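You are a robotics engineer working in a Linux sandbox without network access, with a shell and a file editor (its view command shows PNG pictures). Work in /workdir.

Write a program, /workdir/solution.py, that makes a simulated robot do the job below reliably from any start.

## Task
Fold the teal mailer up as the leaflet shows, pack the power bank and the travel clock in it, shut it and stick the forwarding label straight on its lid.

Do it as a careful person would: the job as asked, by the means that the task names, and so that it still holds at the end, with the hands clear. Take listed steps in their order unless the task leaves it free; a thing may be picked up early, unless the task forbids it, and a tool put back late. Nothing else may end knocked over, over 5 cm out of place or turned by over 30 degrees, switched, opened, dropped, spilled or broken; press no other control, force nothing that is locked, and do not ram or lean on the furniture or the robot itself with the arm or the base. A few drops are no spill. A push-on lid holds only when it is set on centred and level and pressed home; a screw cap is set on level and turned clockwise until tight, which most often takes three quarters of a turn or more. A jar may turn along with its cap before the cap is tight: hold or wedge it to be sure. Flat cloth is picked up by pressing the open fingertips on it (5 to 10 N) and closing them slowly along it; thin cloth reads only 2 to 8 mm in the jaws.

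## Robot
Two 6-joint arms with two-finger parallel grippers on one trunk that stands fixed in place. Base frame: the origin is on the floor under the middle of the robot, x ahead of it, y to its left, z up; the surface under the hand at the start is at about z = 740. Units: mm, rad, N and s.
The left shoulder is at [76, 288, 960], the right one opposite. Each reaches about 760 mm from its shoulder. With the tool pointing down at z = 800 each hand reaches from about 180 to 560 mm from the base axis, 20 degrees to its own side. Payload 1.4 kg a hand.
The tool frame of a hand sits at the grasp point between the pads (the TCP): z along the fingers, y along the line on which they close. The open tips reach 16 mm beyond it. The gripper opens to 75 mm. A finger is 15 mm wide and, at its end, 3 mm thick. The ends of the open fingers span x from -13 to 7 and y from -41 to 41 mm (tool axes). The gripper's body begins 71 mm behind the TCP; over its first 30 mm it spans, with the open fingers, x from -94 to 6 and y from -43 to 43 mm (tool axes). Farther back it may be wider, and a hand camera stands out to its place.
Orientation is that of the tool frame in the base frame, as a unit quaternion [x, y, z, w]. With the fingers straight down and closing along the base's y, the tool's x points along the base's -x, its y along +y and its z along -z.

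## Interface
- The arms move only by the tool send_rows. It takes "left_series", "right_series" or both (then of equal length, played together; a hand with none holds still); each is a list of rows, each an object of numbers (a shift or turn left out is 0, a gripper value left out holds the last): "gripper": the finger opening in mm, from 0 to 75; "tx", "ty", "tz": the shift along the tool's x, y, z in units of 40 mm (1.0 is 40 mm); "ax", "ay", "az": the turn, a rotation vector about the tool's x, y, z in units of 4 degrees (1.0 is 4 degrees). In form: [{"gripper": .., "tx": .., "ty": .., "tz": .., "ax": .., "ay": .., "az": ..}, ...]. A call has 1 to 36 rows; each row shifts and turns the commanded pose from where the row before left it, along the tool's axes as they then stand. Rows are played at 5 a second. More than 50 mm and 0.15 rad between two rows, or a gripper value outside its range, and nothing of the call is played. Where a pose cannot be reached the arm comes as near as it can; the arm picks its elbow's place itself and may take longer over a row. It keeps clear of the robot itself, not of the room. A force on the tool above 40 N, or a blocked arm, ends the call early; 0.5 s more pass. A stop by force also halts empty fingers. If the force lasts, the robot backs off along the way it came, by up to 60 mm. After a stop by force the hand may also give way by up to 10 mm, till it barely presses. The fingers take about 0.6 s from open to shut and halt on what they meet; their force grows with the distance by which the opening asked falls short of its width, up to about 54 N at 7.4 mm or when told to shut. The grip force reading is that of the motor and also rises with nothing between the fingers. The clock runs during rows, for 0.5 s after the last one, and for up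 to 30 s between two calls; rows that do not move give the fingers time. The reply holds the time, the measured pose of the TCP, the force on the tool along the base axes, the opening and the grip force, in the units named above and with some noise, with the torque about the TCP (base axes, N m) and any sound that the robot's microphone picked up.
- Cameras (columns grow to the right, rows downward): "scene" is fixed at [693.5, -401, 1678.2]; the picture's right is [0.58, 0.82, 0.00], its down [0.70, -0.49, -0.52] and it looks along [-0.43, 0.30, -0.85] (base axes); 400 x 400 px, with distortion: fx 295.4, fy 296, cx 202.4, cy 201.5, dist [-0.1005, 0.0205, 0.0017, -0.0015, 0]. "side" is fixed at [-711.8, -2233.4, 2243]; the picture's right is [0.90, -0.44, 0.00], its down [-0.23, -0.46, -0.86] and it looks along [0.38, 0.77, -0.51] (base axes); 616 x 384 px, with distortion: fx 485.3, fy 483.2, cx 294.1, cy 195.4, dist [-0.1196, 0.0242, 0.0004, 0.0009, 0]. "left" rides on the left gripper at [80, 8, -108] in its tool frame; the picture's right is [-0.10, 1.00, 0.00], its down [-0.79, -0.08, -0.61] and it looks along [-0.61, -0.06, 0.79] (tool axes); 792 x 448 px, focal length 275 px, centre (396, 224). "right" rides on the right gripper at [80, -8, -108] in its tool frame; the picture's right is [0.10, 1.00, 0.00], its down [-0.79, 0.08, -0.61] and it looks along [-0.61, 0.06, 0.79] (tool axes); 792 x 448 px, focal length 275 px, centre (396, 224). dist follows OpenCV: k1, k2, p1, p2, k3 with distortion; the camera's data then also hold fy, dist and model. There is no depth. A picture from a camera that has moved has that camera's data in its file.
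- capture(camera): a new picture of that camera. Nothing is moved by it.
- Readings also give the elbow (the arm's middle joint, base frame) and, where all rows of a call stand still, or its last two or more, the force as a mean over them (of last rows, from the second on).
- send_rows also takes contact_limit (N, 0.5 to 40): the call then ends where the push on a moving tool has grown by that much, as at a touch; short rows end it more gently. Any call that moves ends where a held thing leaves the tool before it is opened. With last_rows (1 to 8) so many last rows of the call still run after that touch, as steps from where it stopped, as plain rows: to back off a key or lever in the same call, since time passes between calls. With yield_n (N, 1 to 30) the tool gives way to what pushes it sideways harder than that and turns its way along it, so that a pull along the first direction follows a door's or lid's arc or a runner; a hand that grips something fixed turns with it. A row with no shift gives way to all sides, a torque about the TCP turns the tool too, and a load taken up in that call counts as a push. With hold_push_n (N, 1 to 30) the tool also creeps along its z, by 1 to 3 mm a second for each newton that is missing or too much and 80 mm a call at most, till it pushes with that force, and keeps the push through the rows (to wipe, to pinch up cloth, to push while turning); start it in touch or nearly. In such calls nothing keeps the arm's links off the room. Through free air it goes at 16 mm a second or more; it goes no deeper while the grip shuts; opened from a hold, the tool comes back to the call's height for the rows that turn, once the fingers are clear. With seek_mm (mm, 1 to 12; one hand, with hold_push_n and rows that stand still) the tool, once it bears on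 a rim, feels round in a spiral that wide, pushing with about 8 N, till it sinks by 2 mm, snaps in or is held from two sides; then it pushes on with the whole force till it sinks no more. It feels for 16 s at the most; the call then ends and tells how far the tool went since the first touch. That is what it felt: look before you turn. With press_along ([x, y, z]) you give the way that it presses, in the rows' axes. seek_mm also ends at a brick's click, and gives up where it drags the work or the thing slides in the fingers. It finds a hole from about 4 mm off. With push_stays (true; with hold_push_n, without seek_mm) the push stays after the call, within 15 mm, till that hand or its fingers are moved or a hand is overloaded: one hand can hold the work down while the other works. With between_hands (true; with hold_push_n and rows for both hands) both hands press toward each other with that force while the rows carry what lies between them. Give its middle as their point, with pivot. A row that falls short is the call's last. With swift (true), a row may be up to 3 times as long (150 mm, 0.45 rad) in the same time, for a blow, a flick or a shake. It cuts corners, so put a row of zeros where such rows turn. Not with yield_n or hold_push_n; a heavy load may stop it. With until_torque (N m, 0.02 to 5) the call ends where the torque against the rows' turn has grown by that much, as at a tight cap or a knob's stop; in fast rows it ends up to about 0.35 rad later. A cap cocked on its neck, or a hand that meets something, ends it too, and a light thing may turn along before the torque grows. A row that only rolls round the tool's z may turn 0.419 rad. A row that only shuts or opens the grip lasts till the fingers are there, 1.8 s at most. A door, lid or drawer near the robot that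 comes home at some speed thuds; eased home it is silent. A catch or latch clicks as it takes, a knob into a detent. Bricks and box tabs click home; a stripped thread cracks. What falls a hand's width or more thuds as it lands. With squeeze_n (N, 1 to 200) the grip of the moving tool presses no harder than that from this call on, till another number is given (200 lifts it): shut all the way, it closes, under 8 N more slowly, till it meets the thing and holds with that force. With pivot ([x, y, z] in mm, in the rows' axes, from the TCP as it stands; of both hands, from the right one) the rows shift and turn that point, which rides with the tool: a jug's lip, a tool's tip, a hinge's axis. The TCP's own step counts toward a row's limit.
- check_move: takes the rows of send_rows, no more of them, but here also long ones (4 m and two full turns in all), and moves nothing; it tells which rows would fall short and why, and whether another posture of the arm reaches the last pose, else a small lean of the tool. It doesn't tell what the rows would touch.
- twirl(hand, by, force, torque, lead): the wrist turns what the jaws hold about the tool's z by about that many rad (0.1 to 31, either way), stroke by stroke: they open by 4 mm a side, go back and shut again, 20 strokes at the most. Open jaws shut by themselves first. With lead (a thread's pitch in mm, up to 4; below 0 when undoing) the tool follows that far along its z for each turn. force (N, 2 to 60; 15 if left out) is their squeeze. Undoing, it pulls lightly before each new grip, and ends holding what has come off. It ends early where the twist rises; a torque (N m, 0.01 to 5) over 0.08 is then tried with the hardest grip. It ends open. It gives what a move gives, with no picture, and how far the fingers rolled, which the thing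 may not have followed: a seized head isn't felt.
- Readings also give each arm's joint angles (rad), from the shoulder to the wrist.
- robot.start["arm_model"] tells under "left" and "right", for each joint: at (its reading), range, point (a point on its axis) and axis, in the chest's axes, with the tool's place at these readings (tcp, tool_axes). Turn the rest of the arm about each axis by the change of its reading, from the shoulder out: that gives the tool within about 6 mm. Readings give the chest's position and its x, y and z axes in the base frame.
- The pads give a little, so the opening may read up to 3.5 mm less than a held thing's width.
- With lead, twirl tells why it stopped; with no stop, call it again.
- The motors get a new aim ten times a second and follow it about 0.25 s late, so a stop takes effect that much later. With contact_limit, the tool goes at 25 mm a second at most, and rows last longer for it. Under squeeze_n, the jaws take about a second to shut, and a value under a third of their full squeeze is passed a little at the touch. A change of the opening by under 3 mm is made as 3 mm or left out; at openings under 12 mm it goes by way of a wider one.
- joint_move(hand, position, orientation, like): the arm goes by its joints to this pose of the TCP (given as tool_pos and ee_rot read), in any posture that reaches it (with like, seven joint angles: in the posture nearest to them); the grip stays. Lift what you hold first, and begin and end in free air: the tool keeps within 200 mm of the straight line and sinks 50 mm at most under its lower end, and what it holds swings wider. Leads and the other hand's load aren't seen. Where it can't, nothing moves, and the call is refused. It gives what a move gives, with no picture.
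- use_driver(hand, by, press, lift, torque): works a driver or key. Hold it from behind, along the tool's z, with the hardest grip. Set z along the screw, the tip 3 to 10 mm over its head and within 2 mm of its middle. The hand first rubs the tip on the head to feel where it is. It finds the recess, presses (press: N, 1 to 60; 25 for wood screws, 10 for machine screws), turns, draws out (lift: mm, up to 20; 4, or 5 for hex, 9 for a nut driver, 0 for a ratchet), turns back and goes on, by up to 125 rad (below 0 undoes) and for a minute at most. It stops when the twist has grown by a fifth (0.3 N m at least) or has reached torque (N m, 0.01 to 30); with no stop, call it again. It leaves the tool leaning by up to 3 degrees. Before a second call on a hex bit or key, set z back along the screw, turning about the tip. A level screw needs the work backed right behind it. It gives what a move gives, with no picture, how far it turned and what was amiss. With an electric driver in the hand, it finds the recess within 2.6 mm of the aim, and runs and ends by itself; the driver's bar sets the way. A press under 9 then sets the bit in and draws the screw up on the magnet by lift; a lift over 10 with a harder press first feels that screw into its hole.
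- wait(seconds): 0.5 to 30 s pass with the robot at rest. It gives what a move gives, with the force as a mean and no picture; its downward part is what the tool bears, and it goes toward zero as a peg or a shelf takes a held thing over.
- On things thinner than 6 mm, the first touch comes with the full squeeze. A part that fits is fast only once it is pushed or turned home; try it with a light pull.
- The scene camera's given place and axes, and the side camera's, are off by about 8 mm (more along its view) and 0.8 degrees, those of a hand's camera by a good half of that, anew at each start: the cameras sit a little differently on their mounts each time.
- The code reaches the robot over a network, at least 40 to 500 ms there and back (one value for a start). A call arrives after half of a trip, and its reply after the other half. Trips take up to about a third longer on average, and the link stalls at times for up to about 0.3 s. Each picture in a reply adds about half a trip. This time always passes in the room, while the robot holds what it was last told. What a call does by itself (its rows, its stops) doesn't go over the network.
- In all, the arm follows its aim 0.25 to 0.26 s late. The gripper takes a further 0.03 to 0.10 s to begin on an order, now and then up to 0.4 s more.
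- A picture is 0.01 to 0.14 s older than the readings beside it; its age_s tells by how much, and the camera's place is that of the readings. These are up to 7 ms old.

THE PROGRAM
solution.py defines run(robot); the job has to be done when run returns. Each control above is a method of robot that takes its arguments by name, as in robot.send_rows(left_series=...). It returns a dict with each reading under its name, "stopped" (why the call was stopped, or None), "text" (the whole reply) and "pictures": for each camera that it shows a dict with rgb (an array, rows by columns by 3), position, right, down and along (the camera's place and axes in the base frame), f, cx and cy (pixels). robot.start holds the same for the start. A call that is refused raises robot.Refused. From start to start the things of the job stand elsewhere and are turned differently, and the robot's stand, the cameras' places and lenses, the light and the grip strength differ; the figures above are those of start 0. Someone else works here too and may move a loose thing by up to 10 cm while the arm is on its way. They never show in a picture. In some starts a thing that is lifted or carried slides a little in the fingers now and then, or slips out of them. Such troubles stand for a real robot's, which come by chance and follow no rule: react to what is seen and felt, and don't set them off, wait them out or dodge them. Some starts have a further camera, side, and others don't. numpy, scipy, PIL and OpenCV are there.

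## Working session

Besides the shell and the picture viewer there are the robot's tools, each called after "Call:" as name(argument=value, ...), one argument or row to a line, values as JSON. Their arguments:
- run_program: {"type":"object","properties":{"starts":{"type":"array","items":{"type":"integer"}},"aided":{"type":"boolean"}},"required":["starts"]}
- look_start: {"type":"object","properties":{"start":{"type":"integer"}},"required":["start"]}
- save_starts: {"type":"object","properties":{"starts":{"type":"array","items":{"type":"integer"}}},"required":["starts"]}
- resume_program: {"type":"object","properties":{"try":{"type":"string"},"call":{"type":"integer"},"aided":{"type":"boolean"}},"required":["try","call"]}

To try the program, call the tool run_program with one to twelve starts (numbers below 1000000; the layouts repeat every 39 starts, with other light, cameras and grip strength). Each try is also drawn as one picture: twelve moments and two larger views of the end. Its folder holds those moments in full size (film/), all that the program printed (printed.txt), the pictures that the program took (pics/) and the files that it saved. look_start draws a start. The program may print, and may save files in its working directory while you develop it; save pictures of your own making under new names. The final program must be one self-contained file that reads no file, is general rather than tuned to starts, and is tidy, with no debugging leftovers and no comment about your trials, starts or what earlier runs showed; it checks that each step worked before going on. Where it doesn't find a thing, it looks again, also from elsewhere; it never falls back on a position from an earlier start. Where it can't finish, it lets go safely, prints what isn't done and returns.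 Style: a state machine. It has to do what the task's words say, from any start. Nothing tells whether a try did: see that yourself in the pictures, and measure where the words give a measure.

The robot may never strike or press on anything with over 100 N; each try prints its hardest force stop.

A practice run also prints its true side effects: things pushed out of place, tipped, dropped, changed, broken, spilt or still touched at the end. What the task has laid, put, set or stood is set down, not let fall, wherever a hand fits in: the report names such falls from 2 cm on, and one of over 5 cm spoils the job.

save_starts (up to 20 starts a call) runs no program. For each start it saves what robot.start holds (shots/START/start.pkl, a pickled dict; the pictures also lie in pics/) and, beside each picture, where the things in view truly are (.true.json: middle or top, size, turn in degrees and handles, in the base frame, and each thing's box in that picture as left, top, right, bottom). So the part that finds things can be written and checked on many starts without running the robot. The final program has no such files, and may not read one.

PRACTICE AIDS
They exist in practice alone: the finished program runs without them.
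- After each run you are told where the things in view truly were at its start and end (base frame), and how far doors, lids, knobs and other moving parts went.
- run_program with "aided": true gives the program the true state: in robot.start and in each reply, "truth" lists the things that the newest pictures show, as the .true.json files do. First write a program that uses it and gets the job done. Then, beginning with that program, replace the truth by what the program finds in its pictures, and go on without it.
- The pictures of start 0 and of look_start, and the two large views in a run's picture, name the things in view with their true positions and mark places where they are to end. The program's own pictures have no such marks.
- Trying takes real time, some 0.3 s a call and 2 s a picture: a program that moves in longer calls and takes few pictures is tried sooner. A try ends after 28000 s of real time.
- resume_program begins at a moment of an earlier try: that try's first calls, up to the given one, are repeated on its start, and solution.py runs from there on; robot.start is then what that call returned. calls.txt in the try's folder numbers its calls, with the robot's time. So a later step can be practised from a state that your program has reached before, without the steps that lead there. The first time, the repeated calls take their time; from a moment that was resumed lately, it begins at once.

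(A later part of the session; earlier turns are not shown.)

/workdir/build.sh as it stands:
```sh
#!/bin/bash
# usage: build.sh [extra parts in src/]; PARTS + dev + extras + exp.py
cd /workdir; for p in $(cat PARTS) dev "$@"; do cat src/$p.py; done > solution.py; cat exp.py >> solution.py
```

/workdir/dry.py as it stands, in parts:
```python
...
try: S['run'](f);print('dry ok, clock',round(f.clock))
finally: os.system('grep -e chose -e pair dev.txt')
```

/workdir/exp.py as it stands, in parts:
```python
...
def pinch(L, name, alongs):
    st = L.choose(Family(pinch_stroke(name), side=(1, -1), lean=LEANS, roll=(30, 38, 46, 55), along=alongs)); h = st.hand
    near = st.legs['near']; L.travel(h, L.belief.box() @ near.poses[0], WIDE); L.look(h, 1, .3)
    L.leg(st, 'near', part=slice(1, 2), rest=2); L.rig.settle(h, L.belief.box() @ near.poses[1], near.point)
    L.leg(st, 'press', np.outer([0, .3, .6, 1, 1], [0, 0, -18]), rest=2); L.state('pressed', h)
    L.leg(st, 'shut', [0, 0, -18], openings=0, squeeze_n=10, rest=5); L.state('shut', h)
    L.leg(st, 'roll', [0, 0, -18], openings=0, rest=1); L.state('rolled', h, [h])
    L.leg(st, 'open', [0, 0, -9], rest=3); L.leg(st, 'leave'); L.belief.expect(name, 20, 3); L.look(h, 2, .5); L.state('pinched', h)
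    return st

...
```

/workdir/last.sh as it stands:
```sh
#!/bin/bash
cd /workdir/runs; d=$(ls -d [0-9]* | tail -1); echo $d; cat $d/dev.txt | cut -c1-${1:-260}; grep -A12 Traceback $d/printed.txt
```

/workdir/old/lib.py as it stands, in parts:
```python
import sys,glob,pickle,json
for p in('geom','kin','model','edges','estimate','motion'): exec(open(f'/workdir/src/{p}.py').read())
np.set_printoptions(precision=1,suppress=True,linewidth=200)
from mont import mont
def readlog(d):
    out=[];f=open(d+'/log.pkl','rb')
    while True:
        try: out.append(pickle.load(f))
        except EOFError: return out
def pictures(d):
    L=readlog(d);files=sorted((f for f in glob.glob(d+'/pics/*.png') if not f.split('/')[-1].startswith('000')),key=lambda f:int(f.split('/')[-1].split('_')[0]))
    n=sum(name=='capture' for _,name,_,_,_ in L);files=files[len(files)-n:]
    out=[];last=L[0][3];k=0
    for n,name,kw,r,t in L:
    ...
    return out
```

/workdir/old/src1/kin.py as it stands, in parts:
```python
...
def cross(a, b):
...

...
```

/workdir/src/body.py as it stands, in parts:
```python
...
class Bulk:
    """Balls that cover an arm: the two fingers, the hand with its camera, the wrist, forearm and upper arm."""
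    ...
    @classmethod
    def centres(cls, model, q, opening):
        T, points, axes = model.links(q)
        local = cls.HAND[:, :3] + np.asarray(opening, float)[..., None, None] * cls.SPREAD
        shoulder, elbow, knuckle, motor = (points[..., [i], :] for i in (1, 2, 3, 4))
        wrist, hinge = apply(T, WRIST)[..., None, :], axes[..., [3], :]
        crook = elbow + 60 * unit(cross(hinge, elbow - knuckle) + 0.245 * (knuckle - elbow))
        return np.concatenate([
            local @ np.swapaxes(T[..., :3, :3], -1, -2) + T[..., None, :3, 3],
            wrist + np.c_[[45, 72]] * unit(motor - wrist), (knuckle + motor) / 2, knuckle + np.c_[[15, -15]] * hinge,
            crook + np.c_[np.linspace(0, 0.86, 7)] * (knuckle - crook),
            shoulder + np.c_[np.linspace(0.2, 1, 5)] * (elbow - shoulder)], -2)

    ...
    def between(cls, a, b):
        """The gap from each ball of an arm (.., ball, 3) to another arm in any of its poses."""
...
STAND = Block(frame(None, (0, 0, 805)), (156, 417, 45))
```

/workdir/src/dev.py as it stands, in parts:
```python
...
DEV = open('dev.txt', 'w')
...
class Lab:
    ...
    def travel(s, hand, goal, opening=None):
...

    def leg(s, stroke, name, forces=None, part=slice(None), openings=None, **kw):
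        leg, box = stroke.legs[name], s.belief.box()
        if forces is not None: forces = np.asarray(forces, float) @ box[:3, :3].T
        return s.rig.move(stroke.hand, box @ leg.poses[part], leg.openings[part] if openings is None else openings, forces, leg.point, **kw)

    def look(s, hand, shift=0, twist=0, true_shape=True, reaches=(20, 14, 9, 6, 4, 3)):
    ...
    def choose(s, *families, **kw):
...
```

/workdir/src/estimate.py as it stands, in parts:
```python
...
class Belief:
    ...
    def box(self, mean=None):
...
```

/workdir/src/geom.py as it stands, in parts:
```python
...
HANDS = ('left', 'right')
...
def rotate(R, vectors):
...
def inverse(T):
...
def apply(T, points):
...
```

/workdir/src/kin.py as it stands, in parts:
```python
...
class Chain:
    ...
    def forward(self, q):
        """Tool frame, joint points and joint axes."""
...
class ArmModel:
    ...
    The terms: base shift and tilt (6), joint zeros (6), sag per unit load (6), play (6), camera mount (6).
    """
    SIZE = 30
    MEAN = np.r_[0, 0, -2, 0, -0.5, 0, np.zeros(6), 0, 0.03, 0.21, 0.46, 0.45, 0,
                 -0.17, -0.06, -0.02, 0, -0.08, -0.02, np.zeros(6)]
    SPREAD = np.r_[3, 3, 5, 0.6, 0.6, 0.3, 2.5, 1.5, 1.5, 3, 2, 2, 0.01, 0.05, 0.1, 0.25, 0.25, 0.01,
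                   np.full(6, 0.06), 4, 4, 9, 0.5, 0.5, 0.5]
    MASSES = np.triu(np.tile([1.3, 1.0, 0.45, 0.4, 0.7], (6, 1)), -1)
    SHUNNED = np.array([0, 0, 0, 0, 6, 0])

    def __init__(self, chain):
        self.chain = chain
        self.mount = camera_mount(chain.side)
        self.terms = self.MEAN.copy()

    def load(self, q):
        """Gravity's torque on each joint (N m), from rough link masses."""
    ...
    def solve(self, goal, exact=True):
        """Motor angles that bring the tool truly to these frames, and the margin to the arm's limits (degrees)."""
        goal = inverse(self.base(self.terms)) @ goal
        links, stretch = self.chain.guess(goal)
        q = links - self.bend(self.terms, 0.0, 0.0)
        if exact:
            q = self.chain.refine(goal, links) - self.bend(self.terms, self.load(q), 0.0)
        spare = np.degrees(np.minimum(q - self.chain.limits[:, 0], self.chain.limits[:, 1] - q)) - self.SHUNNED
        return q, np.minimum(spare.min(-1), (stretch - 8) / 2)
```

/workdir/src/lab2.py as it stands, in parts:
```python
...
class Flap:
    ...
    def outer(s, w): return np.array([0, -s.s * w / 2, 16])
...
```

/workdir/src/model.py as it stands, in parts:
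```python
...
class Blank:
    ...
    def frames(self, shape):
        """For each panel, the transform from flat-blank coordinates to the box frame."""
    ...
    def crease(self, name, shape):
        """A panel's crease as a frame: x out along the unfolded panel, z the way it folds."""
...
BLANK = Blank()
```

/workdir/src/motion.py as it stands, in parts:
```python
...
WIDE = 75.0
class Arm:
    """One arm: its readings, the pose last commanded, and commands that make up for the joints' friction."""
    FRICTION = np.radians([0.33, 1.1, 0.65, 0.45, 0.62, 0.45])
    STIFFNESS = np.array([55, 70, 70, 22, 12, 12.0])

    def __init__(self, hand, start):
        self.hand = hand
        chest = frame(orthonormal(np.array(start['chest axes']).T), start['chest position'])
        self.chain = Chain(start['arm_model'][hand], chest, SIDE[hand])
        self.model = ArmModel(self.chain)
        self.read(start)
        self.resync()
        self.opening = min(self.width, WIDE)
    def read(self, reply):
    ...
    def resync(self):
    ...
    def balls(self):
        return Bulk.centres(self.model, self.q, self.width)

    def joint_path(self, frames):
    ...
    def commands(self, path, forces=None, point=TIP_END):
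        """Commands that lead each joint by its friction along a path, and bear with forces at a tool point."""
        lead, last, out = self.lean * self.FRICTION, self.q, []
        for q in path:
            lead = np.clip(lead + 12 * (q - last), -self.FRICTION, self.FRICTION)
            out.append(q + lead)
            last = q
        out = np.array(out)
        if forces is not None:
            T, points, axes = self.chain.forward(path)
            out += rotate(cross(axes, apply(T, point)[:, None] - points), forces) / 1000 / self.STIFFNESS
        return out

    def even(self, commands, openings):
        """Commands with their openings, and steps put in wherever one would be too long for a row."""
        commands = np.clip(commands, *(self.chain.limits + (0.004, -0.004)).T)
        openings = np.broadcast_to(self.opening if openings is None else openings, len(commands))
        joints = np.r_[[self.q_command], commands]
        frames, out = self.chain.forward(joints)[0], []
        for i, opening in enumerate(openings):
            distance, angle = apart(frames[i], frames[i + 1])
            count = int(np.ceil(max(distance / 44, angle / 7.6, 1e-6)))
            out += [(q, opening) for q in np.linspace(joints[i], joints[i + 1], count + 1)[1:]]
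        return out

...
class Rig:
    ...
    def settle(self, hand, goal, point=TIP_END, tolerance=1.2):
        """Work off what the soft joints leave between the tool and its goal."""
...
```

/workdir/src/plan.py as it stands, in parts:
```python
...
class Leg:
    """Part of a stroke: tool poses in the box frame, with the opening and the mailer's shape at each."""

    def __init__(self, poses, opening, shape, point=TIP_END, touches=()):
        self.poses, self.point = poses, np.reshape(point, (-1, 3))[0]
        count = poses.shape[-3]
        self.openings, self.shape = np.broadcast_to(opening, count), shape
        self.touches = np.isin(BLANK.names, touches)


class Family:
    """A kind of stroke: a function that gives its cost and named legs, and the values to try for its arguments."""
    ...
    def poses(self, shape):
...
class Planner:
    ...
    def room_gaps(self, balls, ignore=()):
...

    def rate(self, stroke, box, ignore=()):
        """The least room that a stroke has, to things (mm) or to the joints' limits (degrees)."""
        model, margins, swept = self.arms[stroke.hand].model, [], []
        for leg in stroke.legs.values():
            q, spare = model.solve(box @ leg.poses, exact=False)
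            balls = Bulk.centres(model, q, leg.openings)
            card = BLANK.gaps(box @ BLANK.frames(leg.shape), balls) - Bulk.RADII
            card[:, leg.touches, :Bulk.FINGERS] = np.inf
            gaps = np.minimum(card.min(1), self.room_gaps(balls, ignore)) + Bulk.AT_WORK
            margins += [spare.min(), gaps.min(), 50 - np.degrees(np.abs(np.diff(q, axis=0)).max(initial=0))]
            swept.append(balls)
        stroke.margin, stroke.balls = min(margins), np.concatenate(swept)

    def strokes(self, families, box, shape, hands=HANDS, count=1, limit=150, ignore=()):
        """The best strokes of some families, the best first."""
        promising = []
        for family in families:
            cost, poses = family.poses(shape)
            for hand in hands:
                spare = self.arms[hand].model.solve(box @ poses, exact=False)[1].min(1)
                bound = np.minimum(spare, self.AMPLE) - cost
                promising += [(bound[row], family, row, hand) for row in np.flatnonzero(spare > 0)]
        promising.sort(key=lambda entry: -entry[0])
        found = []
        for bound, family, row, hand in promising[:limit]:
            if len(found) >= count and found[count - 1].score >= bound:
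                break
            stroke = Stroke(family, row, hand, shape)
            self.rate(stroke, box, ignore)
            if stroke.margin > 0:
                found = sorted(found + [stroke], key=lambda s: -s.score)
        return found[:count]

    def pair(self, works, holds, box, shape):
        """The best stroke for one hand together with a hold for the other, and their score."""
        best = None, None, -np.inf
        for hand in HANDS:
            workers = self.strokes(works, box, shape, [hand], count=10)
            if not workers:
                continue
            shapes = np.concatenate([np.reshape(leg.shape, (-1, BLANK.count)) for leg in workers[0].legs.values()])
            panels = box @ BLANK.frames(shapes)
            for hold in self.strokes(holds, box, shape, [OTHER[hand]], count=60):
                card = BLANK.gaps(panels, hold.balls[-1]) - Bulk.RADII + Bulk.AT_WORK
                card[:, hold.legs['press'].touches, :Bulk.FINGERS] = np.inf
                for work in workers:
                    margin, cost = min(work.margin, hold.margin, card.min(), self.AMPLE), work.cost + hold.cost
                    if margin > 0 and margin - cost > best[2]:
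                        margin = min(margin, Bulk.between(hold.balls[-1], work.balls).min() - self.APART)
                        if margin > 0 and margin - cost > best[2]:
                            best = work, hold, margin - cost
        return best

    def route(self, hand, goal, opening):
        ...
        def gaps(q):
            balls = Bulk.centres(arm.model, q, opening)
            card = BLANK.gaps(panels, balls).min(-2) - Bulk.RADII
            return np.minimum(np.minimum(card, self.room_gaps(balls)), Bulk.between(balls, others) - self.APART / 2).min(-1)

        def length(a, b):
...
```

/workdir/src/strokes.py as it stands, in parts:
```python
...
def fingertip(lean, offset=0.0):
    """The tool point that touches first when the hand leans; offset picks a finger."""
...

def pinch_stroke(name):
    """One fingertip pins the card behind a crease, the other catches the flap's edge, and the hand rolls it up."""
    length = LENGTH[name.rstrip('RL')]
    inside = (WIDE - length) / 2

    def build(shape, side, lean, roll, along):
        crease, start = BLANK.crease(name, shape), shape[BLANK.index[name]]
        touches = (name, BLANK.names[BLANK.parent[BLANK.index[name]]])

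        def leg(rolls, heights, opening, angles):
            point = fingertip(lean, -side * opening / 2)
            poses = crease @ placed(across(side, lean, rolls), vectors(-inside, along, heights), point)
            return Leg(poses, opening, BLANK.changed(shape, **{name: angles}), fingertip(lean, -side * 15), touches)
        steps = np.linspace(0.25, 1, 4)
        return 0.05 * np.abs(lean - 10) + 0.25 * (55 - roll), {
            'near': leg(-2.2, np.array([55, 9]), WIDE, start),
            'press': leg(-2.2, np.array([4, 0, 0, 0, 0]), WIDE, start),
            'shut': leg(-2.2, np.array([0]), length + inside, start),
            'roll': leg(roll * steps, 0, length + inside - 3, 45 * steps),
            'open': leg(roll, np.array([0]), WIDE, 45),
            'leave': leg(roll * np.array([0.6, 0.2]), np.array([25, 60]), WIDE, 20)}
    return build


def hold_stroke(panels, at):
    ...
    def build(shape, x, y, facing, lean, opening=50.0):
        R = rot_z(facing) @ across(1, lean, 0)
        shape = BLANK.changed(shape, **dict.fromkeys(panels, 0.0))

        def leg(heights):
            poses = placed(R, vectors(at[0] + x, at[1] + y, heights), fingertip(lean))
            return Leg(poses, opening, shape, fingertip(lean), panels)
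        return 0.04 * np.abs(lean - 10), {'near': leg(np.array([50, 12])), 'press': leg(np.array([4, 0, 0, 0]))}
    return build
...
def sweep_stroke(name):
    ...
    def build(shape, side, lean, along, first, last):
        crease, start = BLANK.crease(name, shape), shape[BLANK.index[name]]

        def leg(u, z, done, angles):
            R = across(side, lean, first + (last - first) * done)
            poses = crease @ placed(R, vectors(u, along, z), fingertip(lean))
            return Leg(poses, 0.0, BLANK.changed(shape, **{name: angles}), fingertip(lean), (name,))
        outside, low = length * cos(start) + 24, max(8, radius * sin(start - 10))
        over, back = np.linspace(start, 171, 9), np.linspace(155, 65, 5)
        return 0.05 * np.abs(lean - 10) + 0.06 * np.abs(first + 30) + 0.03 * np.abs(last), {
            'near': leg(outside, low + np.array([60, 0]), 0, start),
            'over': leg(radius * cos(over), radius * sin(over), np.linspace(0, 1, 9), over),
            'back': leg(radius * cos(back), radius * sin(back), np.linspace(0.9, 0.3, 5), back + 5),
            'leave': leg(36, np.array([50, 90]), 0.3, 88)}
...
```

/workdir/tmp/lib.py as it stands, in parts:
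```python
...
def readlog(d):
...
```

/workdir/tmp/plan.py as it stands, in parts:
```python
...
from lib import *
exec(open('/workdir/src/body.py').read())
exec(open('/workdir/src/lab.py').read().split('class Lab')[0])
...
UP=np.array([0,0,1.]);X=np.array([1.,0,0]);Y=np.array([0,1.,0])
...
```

```bash
cd /workdir && ./last.sh && python3 pics.py -n 6 -s 0.8 -k 2
```

```text
027_start17
29 chose left {'side': 1, 'lean': 40, 'roll': 55, 'along': -55} margin 13 0.2s
31 look left 153 159 0.15 [ 340.7  117.6 -153.2] true [340.0, 125.0, 741.0] -151.0
   !! 36 left hand out of reach, approached as far as the arm can: row 4 (row 4: the arm would meet the robot's body; short by 20.0 mm and 0.07 rad)
Traceback (most recent call last):
  File "solution.py", line 1289, in run
    pinch(L, 'front', (-55, -30, 30, 55)); L.save('pinched')
    ~~~~~^^^^^^^^^^^^^^^^^^^^^^^^^^^^^^^^
  File "solution.py", line 1272, in pinch
    L.leg(st, 'press', np.outer([0, .3, .6, 1, 1], [0, 0, -18]), rest=2); L.state('pressed', h)
    ~~~~~^^^^^^^^^^^^^^^^^^^^^^^^^^^^^^^^^^^^^^^^^^^^^^^^^^^^^^^^^^^^^^^
  File "solution.py", line 1224, in leg
    return s.rig.move(stroke.hand, box @ leg.poses[part], leg.openings[part] if openings is None else openings, forces, leg.point, **kw)
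/workdir/runs/027_start17 ['042_left.png']
```

```bash
cd /workdir/tmp && cat > why.py <<'E'
from lib import *
d=sorted(glob.glob('/workdir/runs/'+(sys.argv[1] if len(sys.argv)>1 else '')+'*'))[-1];L=readlog(d)
st=pickle.load(open('/workdir/shots/3/start.pkl','rb'));A={h:Arm(h,st) for h in HANDS}
def nm(i): return 'tip' if i%18<7 and i<36 else 'fin' if i<36 else 'palm' if i<48 else 'cyl' if i<53 else 'cam' if i<60 else 'wrist' if i<65 else 'arm'
for n,name,kw,r,t in L[-int(sys.argv[2]) if len(sys.argv)>2 else -2:]:
    if 'clock' not in r: continue
    print(n,name,[l for l in r['text'].split('\n') if 'short' in l or 'stop' in l or 'command' in l])
    for h in HANDS:
        a=A[h];a.read(r);a.model.terms[:]=0;b=a.balls;g=(STAND.gaps(b)-Bulk.RADII)[:65]
        print(' ',h,'q',np.degrees(a.q),'tcp',a.stated[:3,3],'F',a.force,'stand',g.min().round(),nm(g.argmin()),b[g.argmin()])
        if h+'_series' in kw: print('   rows',[np.round([40*x[k] for k in('tx','ty','tz')]+[4*x[k] for k in('ax','ay','az')]).astype(int).tolist() for x in kw[h+'_series']][:12])
    print('  arms',Bulk.between(A['left'].balls,A['right'].balls).min().round())
E
python3 why.py 027 2
```

```text
35 send_rows []
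  left q [ 25.9  17.6 150.6 -13.6 121.   48.7] tcp [339.6 228.  760.7] F [-2.5  1.8  2.3] stand 40.0 cam [217.5 159.1 801. ]
   rows [[10, 7, 5, -2, 1, 1], [0, 0, 0, 0, 0, 0], [0, 0, 0, 0, 0, 0]]
  right q [ -7.7 -12.  119.7  72.5  90.   -7.7] tcp [ 230.  -329.1  960.8] F [ 0.5  1.  -2.2] stand 118.0 tip [ 227.  -368.2  947.8]
  arms 404.0
36 send_rows ["left hand out of reach, approached as far as the arm can: row 4 (row 4: the arm would meet the robot's body; short by 20.0 mm and 0.07 rad)"]
  left q [ 26.2  19.4 152.2 -17.2 122.   49.1] tcp [335.7 230.9 753.3] F [-7.7 -1.7 26. ] stand 37.0 cam [213.5 160.9 791.6]
   rows [[4, 11, 6, -1, -1, 0], [18, 12, 3, -1, 3, 2], [16, 12, 0, -1, 3, 2], [21, 15, 0, -2, 4, 2], [0, 0, 0, 0, 0, 0], [0, 0, 0, 0, 0, 0], [0, 0, 0, 0, 0, 0]]
  right q [ -7.7 -12.2 119.7  72.4  90.   -7.7] tcp [ 230.  -329.1  960.9] F [ 0.4  0.9 -2. ] stand 118.0 tip [ 227.  -368.2  947.9]
  arms 406.0
```

```bash
cd /workdir && python3 - <<'E'
s=open('src/kin.py').read()
s=s.replace("""        spare = np.degrees(np.minimum(q - self.chain.limits[:, 0], self.chain.limits[:, 1] - q)) - self.SHUNNED
        return q, np.minimum(spare.min(-1), (stretch - 8) / 2)
""","""        return q, np.minimum(self.spare(q), (stretch - 8) / 2)

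    def spare(self, q):
        return (np.degrees(np.minimum(q - self.chain.limits[:, 0], self.chain.limits[:, 1] - q)) - self.SHUNNED).min(-1)

    def strain(self, q, force, point):
        \"\"\"How far the soft joints must be urged beyond their angles to bear with a force at a tool point.\"\"\"
        T, points, axes = self.chain.forward(q)
        return rotate(cross(axes, apply(T, point)[..., None, :] - points), force) / 1000 / self.STIFFNESS
""").replace("    SHUNNED =","    STIFFNESS = np.array([55, 70, 70, 22, 12, 12.0])\n    SHUNNED =")
open('src/kin.py','w').write(s)
s=open('src/motion.py').read()
s=s.replace("    STIFFNESS = np.array([55, 70, 70, 22, 12, 12.0])\n","")
a=s.index("        out = np.array(out)\n");b=s.index("    def even")
s=s[:a]+"        return np.array(out) + (0 if forces is None else self.model.strain(path, forces, point))\n\n"+s[b:]
open('src/motion.py','w').write(s)
s=open('src/plan.py').read()
s=s.replace("touches=()):\n        self.poses","touches=(), press=0.0):\n        self.poses")
s=s.replace("        self.touches = np.isin(BLANK.names, touches)\n","        self.touches = np.isin(BLANK.names, touches)\n        self.forces = -np.broadcast_to(press, count)[:, None] * UP\n")
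s=s.replace("with the opening and the mailer's shape at each.","with the opening, downward push and mailer's shape at each.")
s=s.replace("""            swept.append(balls)
""","""            swept.append(balls)
            if leg.forces.any():
                q = q + model.strain(q, leg.forces, leg.point)
                swept.append(Bulk.centres(model, q, leg.openings))
                margins += [model.spare(q).min() + 6, (STAND.gaps(swept[-1]) - Bulk.RADII)[:, :Bulk.LOWER].min()]
""")
s=s.replace("card = BLANK.gaps(panels, hold.balls[-1]) - Bulk.RADII + Bulk.AT_WORK","pressed = hold.balls[[-1 - len(hold.legs['press'].poses), -1]]\n                card = BLANK.gaps(panels, pressed[0]) - Bulk.RADII + Bulk.AT_WORK")
s=s.replace("Bulk.between(hold.balls[-1], work.balls)","Bulk.between(pressed, work.balls)")
open('src/plan.py','w').write(s)
s=open('src/strokes.py').read()
s=s.replace("def leg(rolls, heights, opening, angles):","def leg(rolls, heights, opening, angles, press=0.0):")
s=s.replace("fingertip(lean, -side * 15), touches)","fingertip(lean, -side * 22), touches, 14 * press)")
s=s.replace("np.array([4, 0, 0, 0, 0]), WIDE, start)","np.array([4, 0, 0, 0, 0]), WIDE, start, np.array([0, 0.3, 0.6, 1, 1]))")
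s=s.replace("length + inside, start)","length + inside, start, 1)").replace("length + inside - 3, 45 * steps)","length + inside - 3, 45 * steps, 1)").replace("np.array([0]), WIDE, 45)","np.array([0]), WIDE, 45, 0.5)")
s=s.replace("def leg(heights):","def leg(heights, press):").replace("fingertip(lean), panels)","fingertip(lean), panels, press)")
s=s.replace("{'near': leg(np.array([50, 12])), 'press': leg(np.array([4, 0, 0, 0]))}","{\n            'near': leg(np.array([50, 12]), 0), 'press': leg(np.array([4, 0, 0, 0]), np.array([0, 4, 8, 10]))}")
s=s.replace("def leg(u, z, done, angles):","def leg(u, z, done, angles, press=0.0):").replace("fingertip(lean), (name,))","fingertip(lean), (name,), press)")
s=s.replace("np.linspace(0, 1, 9), over)","np.linspace(0, 1, 9), over, np.clip(over - 145, 0, 25) / 4)")
open('src/strokes.py','w').write(s)
s=open('src/dev.py').read()
s=s.replace("def leg(s, stroke, name, forces=None, part=slice(None), openings=None, **kw):","def leg(s, stroke, name, part=slice(None), openings=None, **kw):")
s=s.replace("        if forces is not None: forces = np.asarray(forces, float) @ box[:3, :3].T\n","").replace("else openings, forces, leg.point","else openings, leg.forces[part], leg.point")
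open('src/dev.py','w').write(s)
s=open('exp.py').read()
s=s.replace("np.outer([0, .3, .6, 1, 1], [0, 0, -18]), ","").replace("[0, 0, -18], ","").replace("[0, 0, -9], ","").replace("squeeze_n=10","squeeze_n=8")
open('exp.py','w').write(s)
E
./build.sh && python3 dry.py
```

```text
29 chose left {'side': 1, 'lean': 25, 'roll': 46, 'along': -55} margin 14 0.3s
39 chose left {'side': 1, 'lean': 10, 'along': -55, 'slope': 30} margin 18 0.0s
dry ok, clock 34
```

Call:
resume_program(
  try="025_start17",
  call=29,
  aided=true,
)

```text
start 17: the program crashed; ended at 99 s after 16 calls; force stops 0; side effects: none; picture: runs/028_start17/film.png
truly, at the start (base frame, mm): teal mailer middle [340.0, 125.0, 741.0], turned -151.0 degrees; power bank middle [374.0, -309.0, 748.0], turned 52.0 degrees; teal mailer inside top [342.0, 121.0, 743.0], turned -151.0 degrees; travel clock middle [254.0, -141.0, 749.0], turned -82.0 degrees; forwarding label middle [368.0, 493.0, 815.0], turned -123.0 degrees; teal mailer right back ear middle [285.0, -4.0, 741.0], turned to 0.0 degrees (shut 90.0, open 0.0); teal mailer right lid wing middle [336.0, -77.0, 741.0], turned to 0.0 degrees (shut 90.0, open 0.0); teal mailer right wall top middle [204.0, 51.0, 741.0], turned to -0.0 degrees (shut 90.0, open 0.0); teal mailer right outer wall middle [235.0, 67.0, 741.0], turned to -0.0 degrees (shut 90.0, open 0.0); teal mailer right inner wall middle [174.0, 34.0, 741.0], turned to -0.0 degrees (shut 90.0, open 0.0); teal mailer front wall middle [298.0, 202.0, 741.0], turned to 0.0 degrees (shut 90.0, open 0.0); teal mailer back wall middle [382.0, 47.0, 741.0], turned to -0.0 degrees (shut 90.0, open 0.0); teal mailer lid middle [424.0, -29.0, 741.0], turned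 to 0.0 degrees (shut 90.0, open 0.0); teal mailer left front ear middle [395.0, 253.0, 741.0], turned to -0.0 degrees (shut 90.0, open 0.0); teal mailer tuck flap middle [463.0, -101.0, 741.0], turned to 0.0 degrees (shut 90.0, open 0.0); teal mailer right front ear middle [202.0, 148.0, 741.0], turned to -0.0 degrees (shut 90.0, open 0.0)
truly, at the end (base frame, mm): teal mailer middle [337.0, 130.0, 742.0], turned -150.0 degrees; power bank middle [374.0, -309.0, 748.0], turned 52.0 degrees; teal mailer inside top [339.0, 126.0, 743.0], turned -150.0 degrees; travel clock middle [254.0, -141.0, 749.0], turned -82.0 degrees; forwarding label middle [368.0, 493.0, 815.0], turned -123.0 degrees; teal mailer front wall middle [294.0, 206.0, 743.0], turned to 1.9 degrees (shut 90.0, open 0.0); teal mailer left front ear middle [390.0, 259.0, 742.0], turned to 0.0 degrees (shut 90.0, open 0.0); teal mailer left outer wall middle [441.0, 189.0, 742.0], turned to 0.0 degrees (shut 90.0, open 0.0); teal mailer right front ear middle [199.0, 151.0, 742.0], turned to 0.0 degrees (shut 90.0, open 0.0); teal mailer left wall top middle [472.0, 206.0, 742.0], turned to -0.0 degrees (shut 90.0, open 0.0); label feeder middle [408.0, 466.0, 777.0], turned -123.0 degrees; teal mailer left inner wall middle [501.0, 223.0, 742.0], turned to -0.0 degrees (shut 90.0, open 0.0); teal mailer right outer wall middle [232.0, 71.0, 742.0], turned to 0.1 degrees (shut 90.0, open 0.0); teal mailer back wall middle [380.0, 53.0, 742.0], turned to -0.1 degrees (shut 90.0, open 0.0); teal mailer left back ear middle [475.0, 109.0, 742.0], turned to 0.0 degrees (shut 90.0, open 0.0); teal mailer right wall top middle [202.0, 54.0, 742.0], turned to -0.0 degrees (shut 90.0, open 0.0)
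truly, parts that move: teal mailer right back ear turns from 90 (shut) to 0 (open) degrees: 0 at the start, 0 to 0 on the way, 0 at the end; teal mailer right lid wing turns from 90 (shut) to 0 (open) degrees: 0 at the start, 0 to 0 on the way, 0 at the end; teal mailer right wall top turns from 90 (shut) to 0 (open) degrees: -0 at the start, -0 to -0 on the way, -0 at the end; teal mailer right outer wall turns from 90 (shut) to 0 (open) degrees: -0 at the start, -0 to 0.1 on the way, 0.1 at the end; teal mailer right inner wall turns from 90 (shut) to 0 (open) degrees: -0 at the start, -0 to -0 on the way, -0 at the end; teal mailer front wall turns from 90 (shut) to 0 (open) degrees: 0 at the start, 0 to 2 on the way, 1.9 at the end; teal mailer back wall turns from 90 (shut) to 0 (open) degrees: -0 at the start, -0.1 to -0 on the way, -0.1 at the end; teal mailer lid turns from 90 (shut) to 0 (open) degrees: 0 at the start, 0 to 0 on the way, 0 at the end
Traceback (most recent call last):
  File "solution.py", line 1299, in run
    st = bite(L, 'front', (-55, -30, 30, 55), 95); L.save('bitten')
  File "solution.py", line 1290, in bite
    L.leg(st, 'near', part=slice(1, 2), rest=2); L.rig.settle(h, L.belief.box() @ near.poses[1]); L.state('near', h)
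    ~~~~~^^^^^^^^^^^^^^^^^^^^^^^^^^^^^^^^^^^^^^
  File "solution.py", line 1233, in leg
    return s.rig.move(stroke.hand, box @ leg.poses[part], leg.openings[part] if openings is None else openings, leg.forces[part], leg.point, **kw)
           ~~~~~~~~~~^^^^^^^^^^^^^^^^^^^^^^^^^^^^^^^^^^^^^^^^^^^^^^^^^^^^^^^^^^^^^^^^^^^^^^^^^^^^^^^^^^^^^^^^^^^^^^^^^^^^^^^^^^^^^^^^^^^^^^^^^^^^^
  File "solution.py", line 859, in move
    return self.play({hand: self.along(hand, goals, openings, forces, point, step, angle)}, **options)
           ~~~~~~~~~^^^^^^^^^^^^^^^^^^^^^^^^^^^^^^^^^^^^^^^^^^^^^^^^^^^^^^^^^^^^^^^^^^^^^^^^^^^^^^^^^^
  File "solution.py", line 842, in play
    raise Setback(f"a move ended early: {reply['stopped'] or 'it fell short'}")
<run_path>.Setback: a move ended early: it fell short
```

```bash
cd /workdir && ./last.sh && python3 pics.py -n 6 -s 0.8 -k 2
```

```text
028_start17
29 chose left {'side': 1, 'lean': 25, 'roll': 46, 'along': -55} margin 14 0.3s
31 look left 150 165 0.16 [ 340.5  117.6 -153.1] true [340.0, 125.0, 741.0] -151.0
36 pressed tip [-53.9 -91.4  -0.2] w 74.5 F [-4.8  3.6 26.1] | [340.0, 125.0, 742.0] -151.0 0 
37 shut tip [-54.5 -85.3   0.6] w 63.6 F [-6.9  4.5 25.3] | [340.0, 125.0, 742.0] -151.0 0 
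39 rolled tip [-53.  -66.5   8.9] w 22.4 F [0.8 1.3 7.7] | [338.0, 128.0, 742.0] -151.0 0 front=2
42 look left 145 163 0.23 [ 337.9  121.3 -152.1] true [337.0, 130.0, 742.0] -150.0
42 pinched tip [-61.  -84.3  69.8] w 74.8 F [ 3.3 -2.2 -0.3] | [337.0, 130.0, 742.0] -150.0 0 front=2
42 checkpoint pinched
42 chose left {'side': 1, 'lean': 10, 'along': -55, 'slope': 44} margin 15 0.3s
44 look left 184 200 0.13 [ 336.8  123.7 -152.1] true [337.0, 130.0, 742.0] -150.0
   !! 45 left hand out of reach, approached as far as the arm can: row 2 (row 2: the arm would meet the robot's body; short by 12.0 mm and 0.0 rad)
Traceback (most recent call last):
  File "solution.py", line 1299, in run
    st = bite(L, 'front', (-55, -30, 30, 55), 95); L.save('bitten')
  File "solution.py", line 1290, in bite
    L.leg(st, 'near', part=slice(1, 2), rest=2); L.rig.settle(h, L.belief.box() @ near.poses[1]); L.state('near', h)
    ~~~~~^^^^^^^^^^^^^^^^^^^^^^^^^^^^^^^^^^^^^^
  File "solution.py", line 1233, in leg
    return s.rig.move(stroke.hand, box @ leg.poses[part], leg.openings[part] if openings is None else openings, leg.forces[part], leg.point, **kw)
           ~~~~~~~~~~^^^^^^^^^^^^^^^^^^^^^^^^^^^^^^^^^^^^^^^^^^^^^^^^^^^^^^^^^^^^^^^^^^^^^^^^^^^^^^^^^^^^^^^^^^^^^^^^^^^^^^^^^^^^^^^^^^^^^^^^^^^^^
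/workdir/runs/028_start17 ['042_left.png', '053_left.png', '057_left.png', '060_left.png']
```

```bash
cd /workdir/tmp && python3 why.py 028 2; cd ..; python3 pics.py -n 4 -s 0.8 -k 2
```

```text
45 send_rows ["left hand out of reach, approached as far as the arm can: row 2 (row 2: the arm would meet the robot's body; short by 12.0 mm and 0.0 rad)"]
  left q [-25.5  16.9 150.2  -0.7  48.1  16.4] tcp [304.5 283.1 792.9] F [ 1.3 -0.6  2.2] stand 18.0 cam [185.4 295.8 876.3]
   rows [[2, 11, 9, -1, 0, 0], [0, 9, 8, 0, 0, 0], [0, 9, 8, 0, 0, 0], [0, 0, 0, 0, 0, 0], [0, 0, 0, 0, 0, 0]]
  right q [ -7.7 -12.3 119.5  72.5  90.   -7.8] tcp [ 230.8 -329.3  962.1] F [ 0.9  0.6 -1.1] stand 119.0 tip [ 227.9 -368.4  949.1]
  arms 521.0
/workdir/runs/028_start17 ['042_left.png', '053_left.png', '057_left.png', '060_left.png']
```

View /workdir/tmp/a.png

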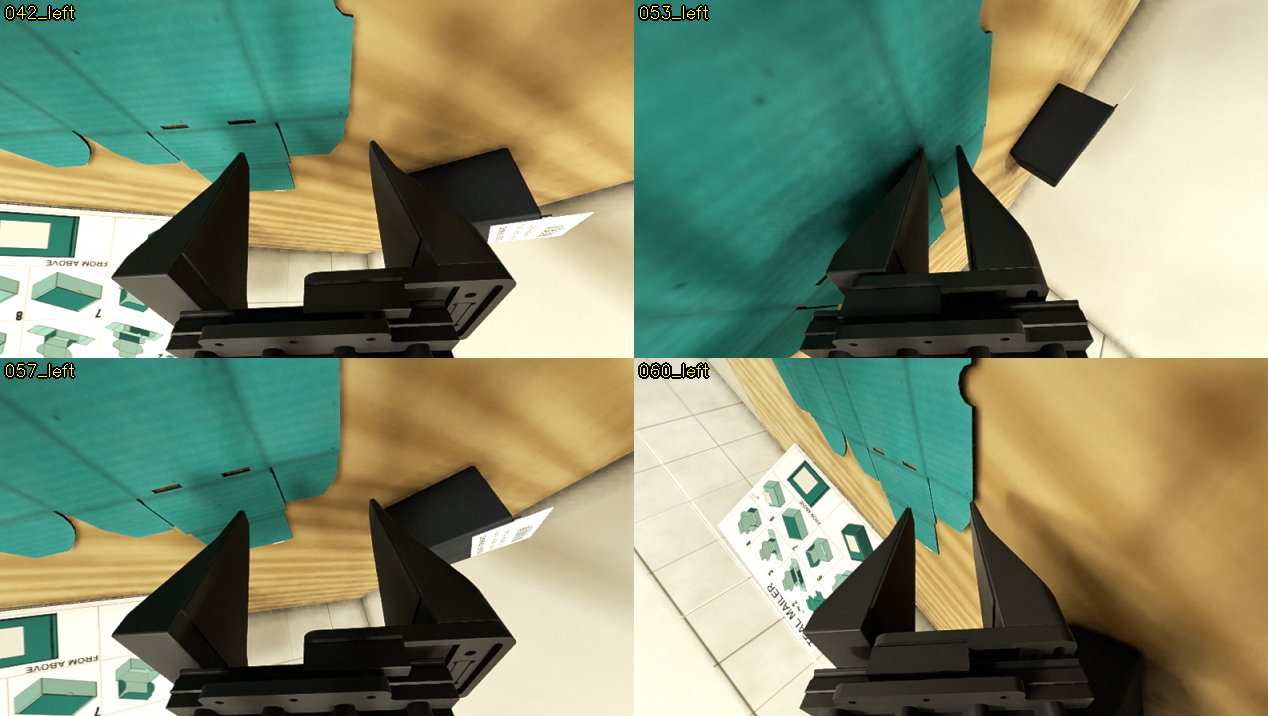

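```bash
cd /workdir && python3 - <<'E'
s=open('src/body.py').read()
s=s.replace("""    def centres(cls, model, q, opening):
        T, points, axes = model.links(q)
""","""    def centres(cls, links, opening):
        T, points, axes = links
""")
open('src/body.py','w').write(s)
s=open('src/motion.py').read()
s=s.replace("""        return Bulk.centres(self.model, self.q, self.width)
""","""        \"\"\"The arm where it is, and where the robot takes its command to put it.\"\"\"
        return np.array([Bulk.centres(links, self.width)
                         for links in (self.model.links(self.q), self.chain.forward(self.q_command))])
""")
open('src/motion.py','w').write(s)
s=open('src/plan.py').read()
a=s.index("    def rate(");b=s.index("    def strokes(")
s=s[:a]+'''    def rate(self, stroke, box, ignore=()):
        """The least room that a stroke has, to things (mm) or to the joints' limits (degrees)."""
        arm, margins, swept = self.arms[stroke.hand], [], []
        for leg in stroke.legs.values():
            q, spare = arm.model.solve(box @ leg.poses, exact=False)
            urged = q + arm.model.strain(q, leg.forces, leg.point)
            balls, commanded = (Bulk.centres(links, leg.openings) for links in (arm.model.links(q), arm.chain.forward(urged)))
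            card = BLANK.gaps(box @ BLANK.frames(leg.shape), balls) - Bulk.RADII
            card[:, leg.touches, :Bulk.FINGERS] = np.inf
            gaps = np.minimum(card.min(1), self.room_gaps(balls, ignore)) + Bulk.AT_WORK
            margins += [spare.min(), arm.model.spare(urged).min() + 4, gaps.min(), self.body_gap(commanded).min(),
                        50 - np.degrees(np.abs(np.diff(q, axis=0)).max(initial=0))]
            swept.append([balls, commanded])
        stroke.margin, stroke.balls = min(margins), np.concatenate(swept, 1)

    @staticmethod
    def body_gap(commanded):
        """The room left before the robot would refuse a command as too near its own stand."""
        return (STAND.gaps(commanded) - Bulk.RADII)[..., :Bulk.LOWER].min(-1) - 12

'''+s[b:]
s=s.replace("pressed = hold.balls[[-1 - len(hold.legs['press'].poses), -1]]","pressed = hold.balls[:, -1]")
s=s.replace("Bulk.between(pressed, work.balls).min() - self.APART","min(map(np.min, map(Bulk.between, pressed, work.balls))) - self.APART")
s=s.replace("""            balls = Bulk.centres(arm.model, q, opening)
            card = BLANK.gaps(panels, balls).min(-2) - Bulk.RADII
            return np.minimum(np.minimum(card, self.room_gaps(balls)), Bulk.between(balls, others) - self.APART / 2).min(-1)
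""","""            balls, commanded = (Bulk.centres(links, opening) for links in (arm.model.links(q), arm.chain.forward(q)))
            card = BLANK.gaps(panels, balls).min(-2) - Bulk.RADII
            arms = np.minimum(Bulk.between(balls, others[0]), Bulk.between(commanded, others[1]))
            return np.minimum(np.min([card, self.room_gaps(balls), arms], (0, -1)), self.body_gap(commanded) + 12)
""")
open('src/plan.py','w').write(s)
s=open('src/strokes.py').read()
s=s.replace("def pinch_stroke(name):","def pinch_stroke(name, push=14):").replace("touches, 14 * press)","touches, push * press)")
open('src/strokes.py','w').write(s)
s=open('tmp/why.py').read()
s=s.replace("a.model.terms[:]=0;b=a.balls;","a.resync();a.model.terms[:]=0;b=a.balls[0];").replace("A['left'].balls,A['right'].balls","A['left'].balls[0],A['right'].balls[0]")
open('tmp/why.py','w').write(s)
E
cat > exp.py <<'E'


def run(robot):
    L = Lab(robot, '/workdir/runs/008_start3/ck_cal.pkl')
    for lean, push, squeeze in ((0, 18, 8), (0, 24, 16), (25, 24, 16)):
        st = L.choose(Family(pinch_stroke('front', push), side=(1, -1), lean=[lean], roll=[30], along=(-55, -30, 30, 55))); h = st.hand; arm = L.arms[h]
        side = st.values['side'][0]; K = BLANK.crease('front', L.belief.shape)
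        def tips(): return [apply(inverse(L.belief.box() @ K) @ arm.tool, fingertip(lean, s * side * arm.width / 2))[[0, 2]] for s in (-1, 1)]
        def state(tag): L.state(f'{tag} {tips()} w {arm.width} F {arm.force}')
        near = st.legs['near']; L.travel(h, L.belief.box() @ near.poses[0], WIDE); L.look(h, 1, .3)
        L.leg(st, 'near', part=slice(1, 2), rest=2); L.rig.settle(h, L.belief.box() @ near.poses[1], near.point); state('near')
        L.leg(st, 'press', rest=2); state('pressed')
        L.leg(st, 'shut', openings=0, squeeze_n=squeeze, rest=5); state('shut')
        for i in range(4):
            L.leg(st, 'roll', part=slice(i, i + 1), openings=0, rest=1); state('roll')
        L.leg(st, 'open', rest=3); L.leg(st, 'leave'); L.look(h, 2, .5); state('done')
E
./build.sh && python3 dry.py
```

```text
28 chose left {'side': 1, 'lean': 0, 'roll': 30, 'along': -55} margin 1 0.0s
43 chose left {'side': 1, 'lean': 0, 'roll': 30, 'along': -55} margin 1 0.0s
58 chose right {'side': 1, 'lean': 25, 'roll': 30, 'along': 55} margin 14 0.0s
dry ok, clock 86
```

Call:
resume_program(
  try="008_start3",
  call=28,
  aided=true,
)

```text
start 3: the program crashed; ended at 72 s after 7 calls; force stops 1, the hardest at 40 N; side effects: parcel is still touched; picture: runs/029_start3/film.png
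truly, at the start (base frame, mm): teal mailer middle [458.0, 48.0, 741.0], turned -90.0 degrees; power bank middle [457.0, -260.0, 748.0], turned -92.0 degrees; teal mailer inside top [462.0, 48.0, 743.0], turned -90.0 degrees; travel clock middle [588.0, -161.0, 749.0], turned -71.0 degrees; forwarding label middle [588.0, 305.0, 815.0], turned -66.0 degrees; teal mailer left front ear middle [371.0, 157.0, 741.0], turned to -0.0 degrees (shut 90.0, open 0.0); teal mailer front wall middle [371.0, 47.0, 741.0], turned to 0.0 degrees (shut 90.0, open 0.0); teal mailer left outer wall middle [457.0, 168.0, 741.0], turned to -0.0 degrees (shut 90.0, open 0.0); teal mailer left wall top middle [457.0, 203.0, 741.0], turned to -0.0 degrees (shut 90.0, open 0.0); teal mailer left inner wall middle [457.0, 237.0, 741.0], turned to 0.0 degrees (shut 90.0, open 0.0); teal mailer right front ear middle [373.0, -63.0, 741.0], turned to -0.0 degrees (shut 90.0, open 0.0); teal mailer left back ear middle [544.0, 159.0, 741.0], turned to 0.0 degrees (shut 90.0, open 0.0); teal mailer right outer wall middle [459.0, -72.0, 741.0], turned to -0.0 degrees (shut 90.0, open 0.0); teal mailer back wall middle [546.0, 49.0, 741.0], turned to -0.0 degrees (shut 90.0, open 0.0); teal mailer right wall top middle [460.0, -107.0, 741.0], turned to -0.0 degrees (shut 90.0, open 0.0); teal mailer right back ear middle [546.0, -61.0, 741.0], turned to -0.0 degrees (shut 90.0, open 0.0)
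truly, at the end (base frame, mm): teal mailer middle [458.0, 48.0, 742.0], turned -90.0 degrees; power bank middle [457.0, -260.0, 748.0], turned -92.0 degrees; teal mailer inside top [462.0, 48.0, 743.0], turned -90.0 degrees; travel clock middle [588.0, -161.0, 749.0], turned -71.0 degrees; forwarding label middle [588.0, 305.0, 815.0], turned -66.0 degrees; teal mailer left front ear middle [371.0, 157.0, 742.0], turned to 0.0 degrees (shut 90.0, open 0.0); teal mailer front wall middle [371.0, 47.0, 742.0], turned to 0.1 degrees (shut 90.0, open 0.0); teal mailer left outer wall middle [457.0, 168.0, 742.0], turned to 0.1 degrees (shut 90.0, open 0.0); teal mailer left wall top middle [457.0, 203.0, 742.0], turned to -0.0 degrees (shut 90.0, open 0.0); teal mailer left inner wall middle [457.0, 237.0, 742.0], turned to -0.0 degrees (shut 90.0, open 0.0); teal mailer right front ear middle [373.0, -63.0, 742.0], turned to 0.0 degrees (shut 90.0, open 0.0); teal mailer left back ear middle [544.0, 159.0, 742.0], turned to -0.0 degrees (shut 90.0, open 0.0); teal mailer back wall middle [546.0, 49.0, 742.0], turned to -0.0 degrees (shut 90.0, open 0.0); teal mailer right outer wall middle [459.0, -72.0, 742.0], turned to 0.0 degrees (shut 90.0, open 0.0); teal mailer right wall top middle [460.0, -107.0, 742.0], turned to -0.0 degrees (shut 90.0, open 0.0); teal mailer right back ear middle [546.0, -61.0, 742.0], turned to -0.0 degrees (shut 90.0, open 0.0)
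truly, parts that move: teal mailer left front ear turns from 90 (shut) to 0 (open) degrees: -0 at the start, -0 to -0 on the way, 0 at the end; teal mailer front wall turns from 90 (shut) to 0 (open) degrees: 0 at the start, 0 to 0.1 on the way, 0.1 at the end; teal mailer left outer wall turns from 90 (shut) to 0 (open) degrees: -0 at the start, -0 to 0.1 on the way, 0.1 at the end; teal mailer left wall top turns from 90 (shut) to 0 (open) degrees: -0 at the start, -0 to -0 on the way, -0 at the end; teal mailer left inner wall turns from 90 (shut) to 0 (open) degrees: 0 at the start, 0 to 0 on the way, -0 at the end; teal mailer right front ear turns from 90 (shut) to 0 (open) degrees: -0 at the start, -0 to -0 on the way, 0 at the end; teal mailer left back ear turns from 90 (shut) to 0 (open) degrees: 0 at the start, 0 to 0 on the way, -0 at the end; teal mailer right outer wall turns from 90 (shut) to 0 (open) degrees: -0 at the start, -0 to -0 on the way, 0 at the end
Traceback (most recent call last):
  File "solution.py", line 1291, in run
    L.leg(st, 'press', rest=2); state('pressed')
    ~~~~~^^^^^^^^^^^^^^^^^^^^^
  File "solution.py", line 1239, in leg
    return s.rig.move(stroke.hand, box @ leg.poses[part], leg.openings[part] if openings is None else openings, leg.forces[part], leg.point, **kw)
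           ~~~~~~~~~~^^^^^^^^^^^^^^^^^^^^^^^^^^^^^^^^^^^^^^^^^^^^^^^^^^^^^^^^^^^^^^^^^^^^^^^^^^^^^^^^^^^^^^^^^^^^^^^^^^^^^^^^^^^^^^^^^^^^^^^^^^^^^
  File "solution.py", line 861, in move
    return self.play({hand: self.along(hand, goals, openings, forces, point, step, angle)}, **options)
           ~~~~~~~~~^^^^^^^^^^^^^^^^^^^^^^^^^^^^^^^^^^^^^^^^^^^^^^^^^^^^^^^^^^^^^^^^^^^^^^^^^^^^^^^^^^
  File "solution.py", line 844, in play
    raise Setback(f"a move ended early: {reply['stopped'] or 'it fell short'}")
<run_path>.Setback: a move ended early: stopped in row 4 (left hand): the force on the tool passed its limit at 40 N (the readings are from after the stop); the commanded pose is now the measured one
```

```bash
cd /workdir && ./last.sh
```

```text
029_start3
28 chose left {'side': 1, 'lean': 0, 'roll': 30, 'along': -55} margin 1 0.0s
30 look left 152 181 0.19 [465.7  30.4 -92. ] true [458.0, 48.0, 741.0] -90.0
34 near [array([-6.6,  9.2]), array([68.4,  6.6])] w 75.1 F [ 3.2 -2.3 -1.3] | [458.0, 48.0, 741.0] -90.0 0 
   !! 35 stopped in row 4 (left hand): the force on the tool passed its limit at 40 N (the readings are from after the stop); the commanded pose is now the measured one
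Traceback (most recent call last):
  File "solution.py", line 1291, in run
    L.leg(st, 'press', rest=2); state('pressed')
    ~~~~~^^^^^^^^^^^^^^^^^^^^^
  File "solution.py", line 1239, in leg
    return s.rig.move(stroke.hand, box @ leg.poses[part], leg.openings[part] if openings is None else openings, leg.forces[part], leg.point, **kw)
           ~~~~~~~~~~^^^^^^^^^^^^^^^^^^^^^^^^^^^^^^^^^^^^^^^^^^^^^^^^^^^^^^^^^^^^^^^^^^^^^^^^^^^^^^^^^^^^^^^^^^^^^^^^^^^^^^^^^^^^^^^^^^^^^^^^^^^^^
  File "solution.py", line 861, in move
    return self.play({hand: self.along(hand, goals, openings, forces, point, step, angle)}, **options)
```

```bash
cd /workdir && sed -i "s#008_start3#025_start17#; s/((0, 18, 8), (0, 24, 16), (25, 24, 16))/((0, 14, 8), (0, 16, 16), (25, 16, 16))/; s/roll=\[30\]/roll=[24]/" exp.py && ./build.sh && python3 dry.py
cat > last.sh <<'E'
#!/bin/bash
cd /workdir/runs; d=$(ls -d [0-9]* | tail -1); echo $d; cat $d/dev.txt | cut -c1-${1:-260} | tail -${2:-80}
E
cat >> src/dev.py <<'E'


def run(robot):
    import traceback
    try: trial(robot)
    except Exception: print(''.join(l for l in traceback.format_exc().splitlines(True) if not l.strip().startswith(('~', '^')))[-900:], file=DEV, flush=True)
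E
sed -i 's/^def run(robot)/def trial(robot)/' exp.py; sed -i "s/grep -e chose -e pair dev.txt/grep -e chose -e pair -e Error -e Setback -e line dev.txt/" dry.py; ./build.sh
```

```text
29 chose left {'side': 1, 'lean': 0, 'roll': 24, 'along': -55} margin 14 0.0s
44 chose left {'side': 1, 'lean': 0, 'roll': 24, 'along': -55} margin 14 0.0s
56 chose left {'side': 1, 'lean': 25, 'roll': 24, 'along': -55} margin 15 0.0s
dry ok, clock 60
```

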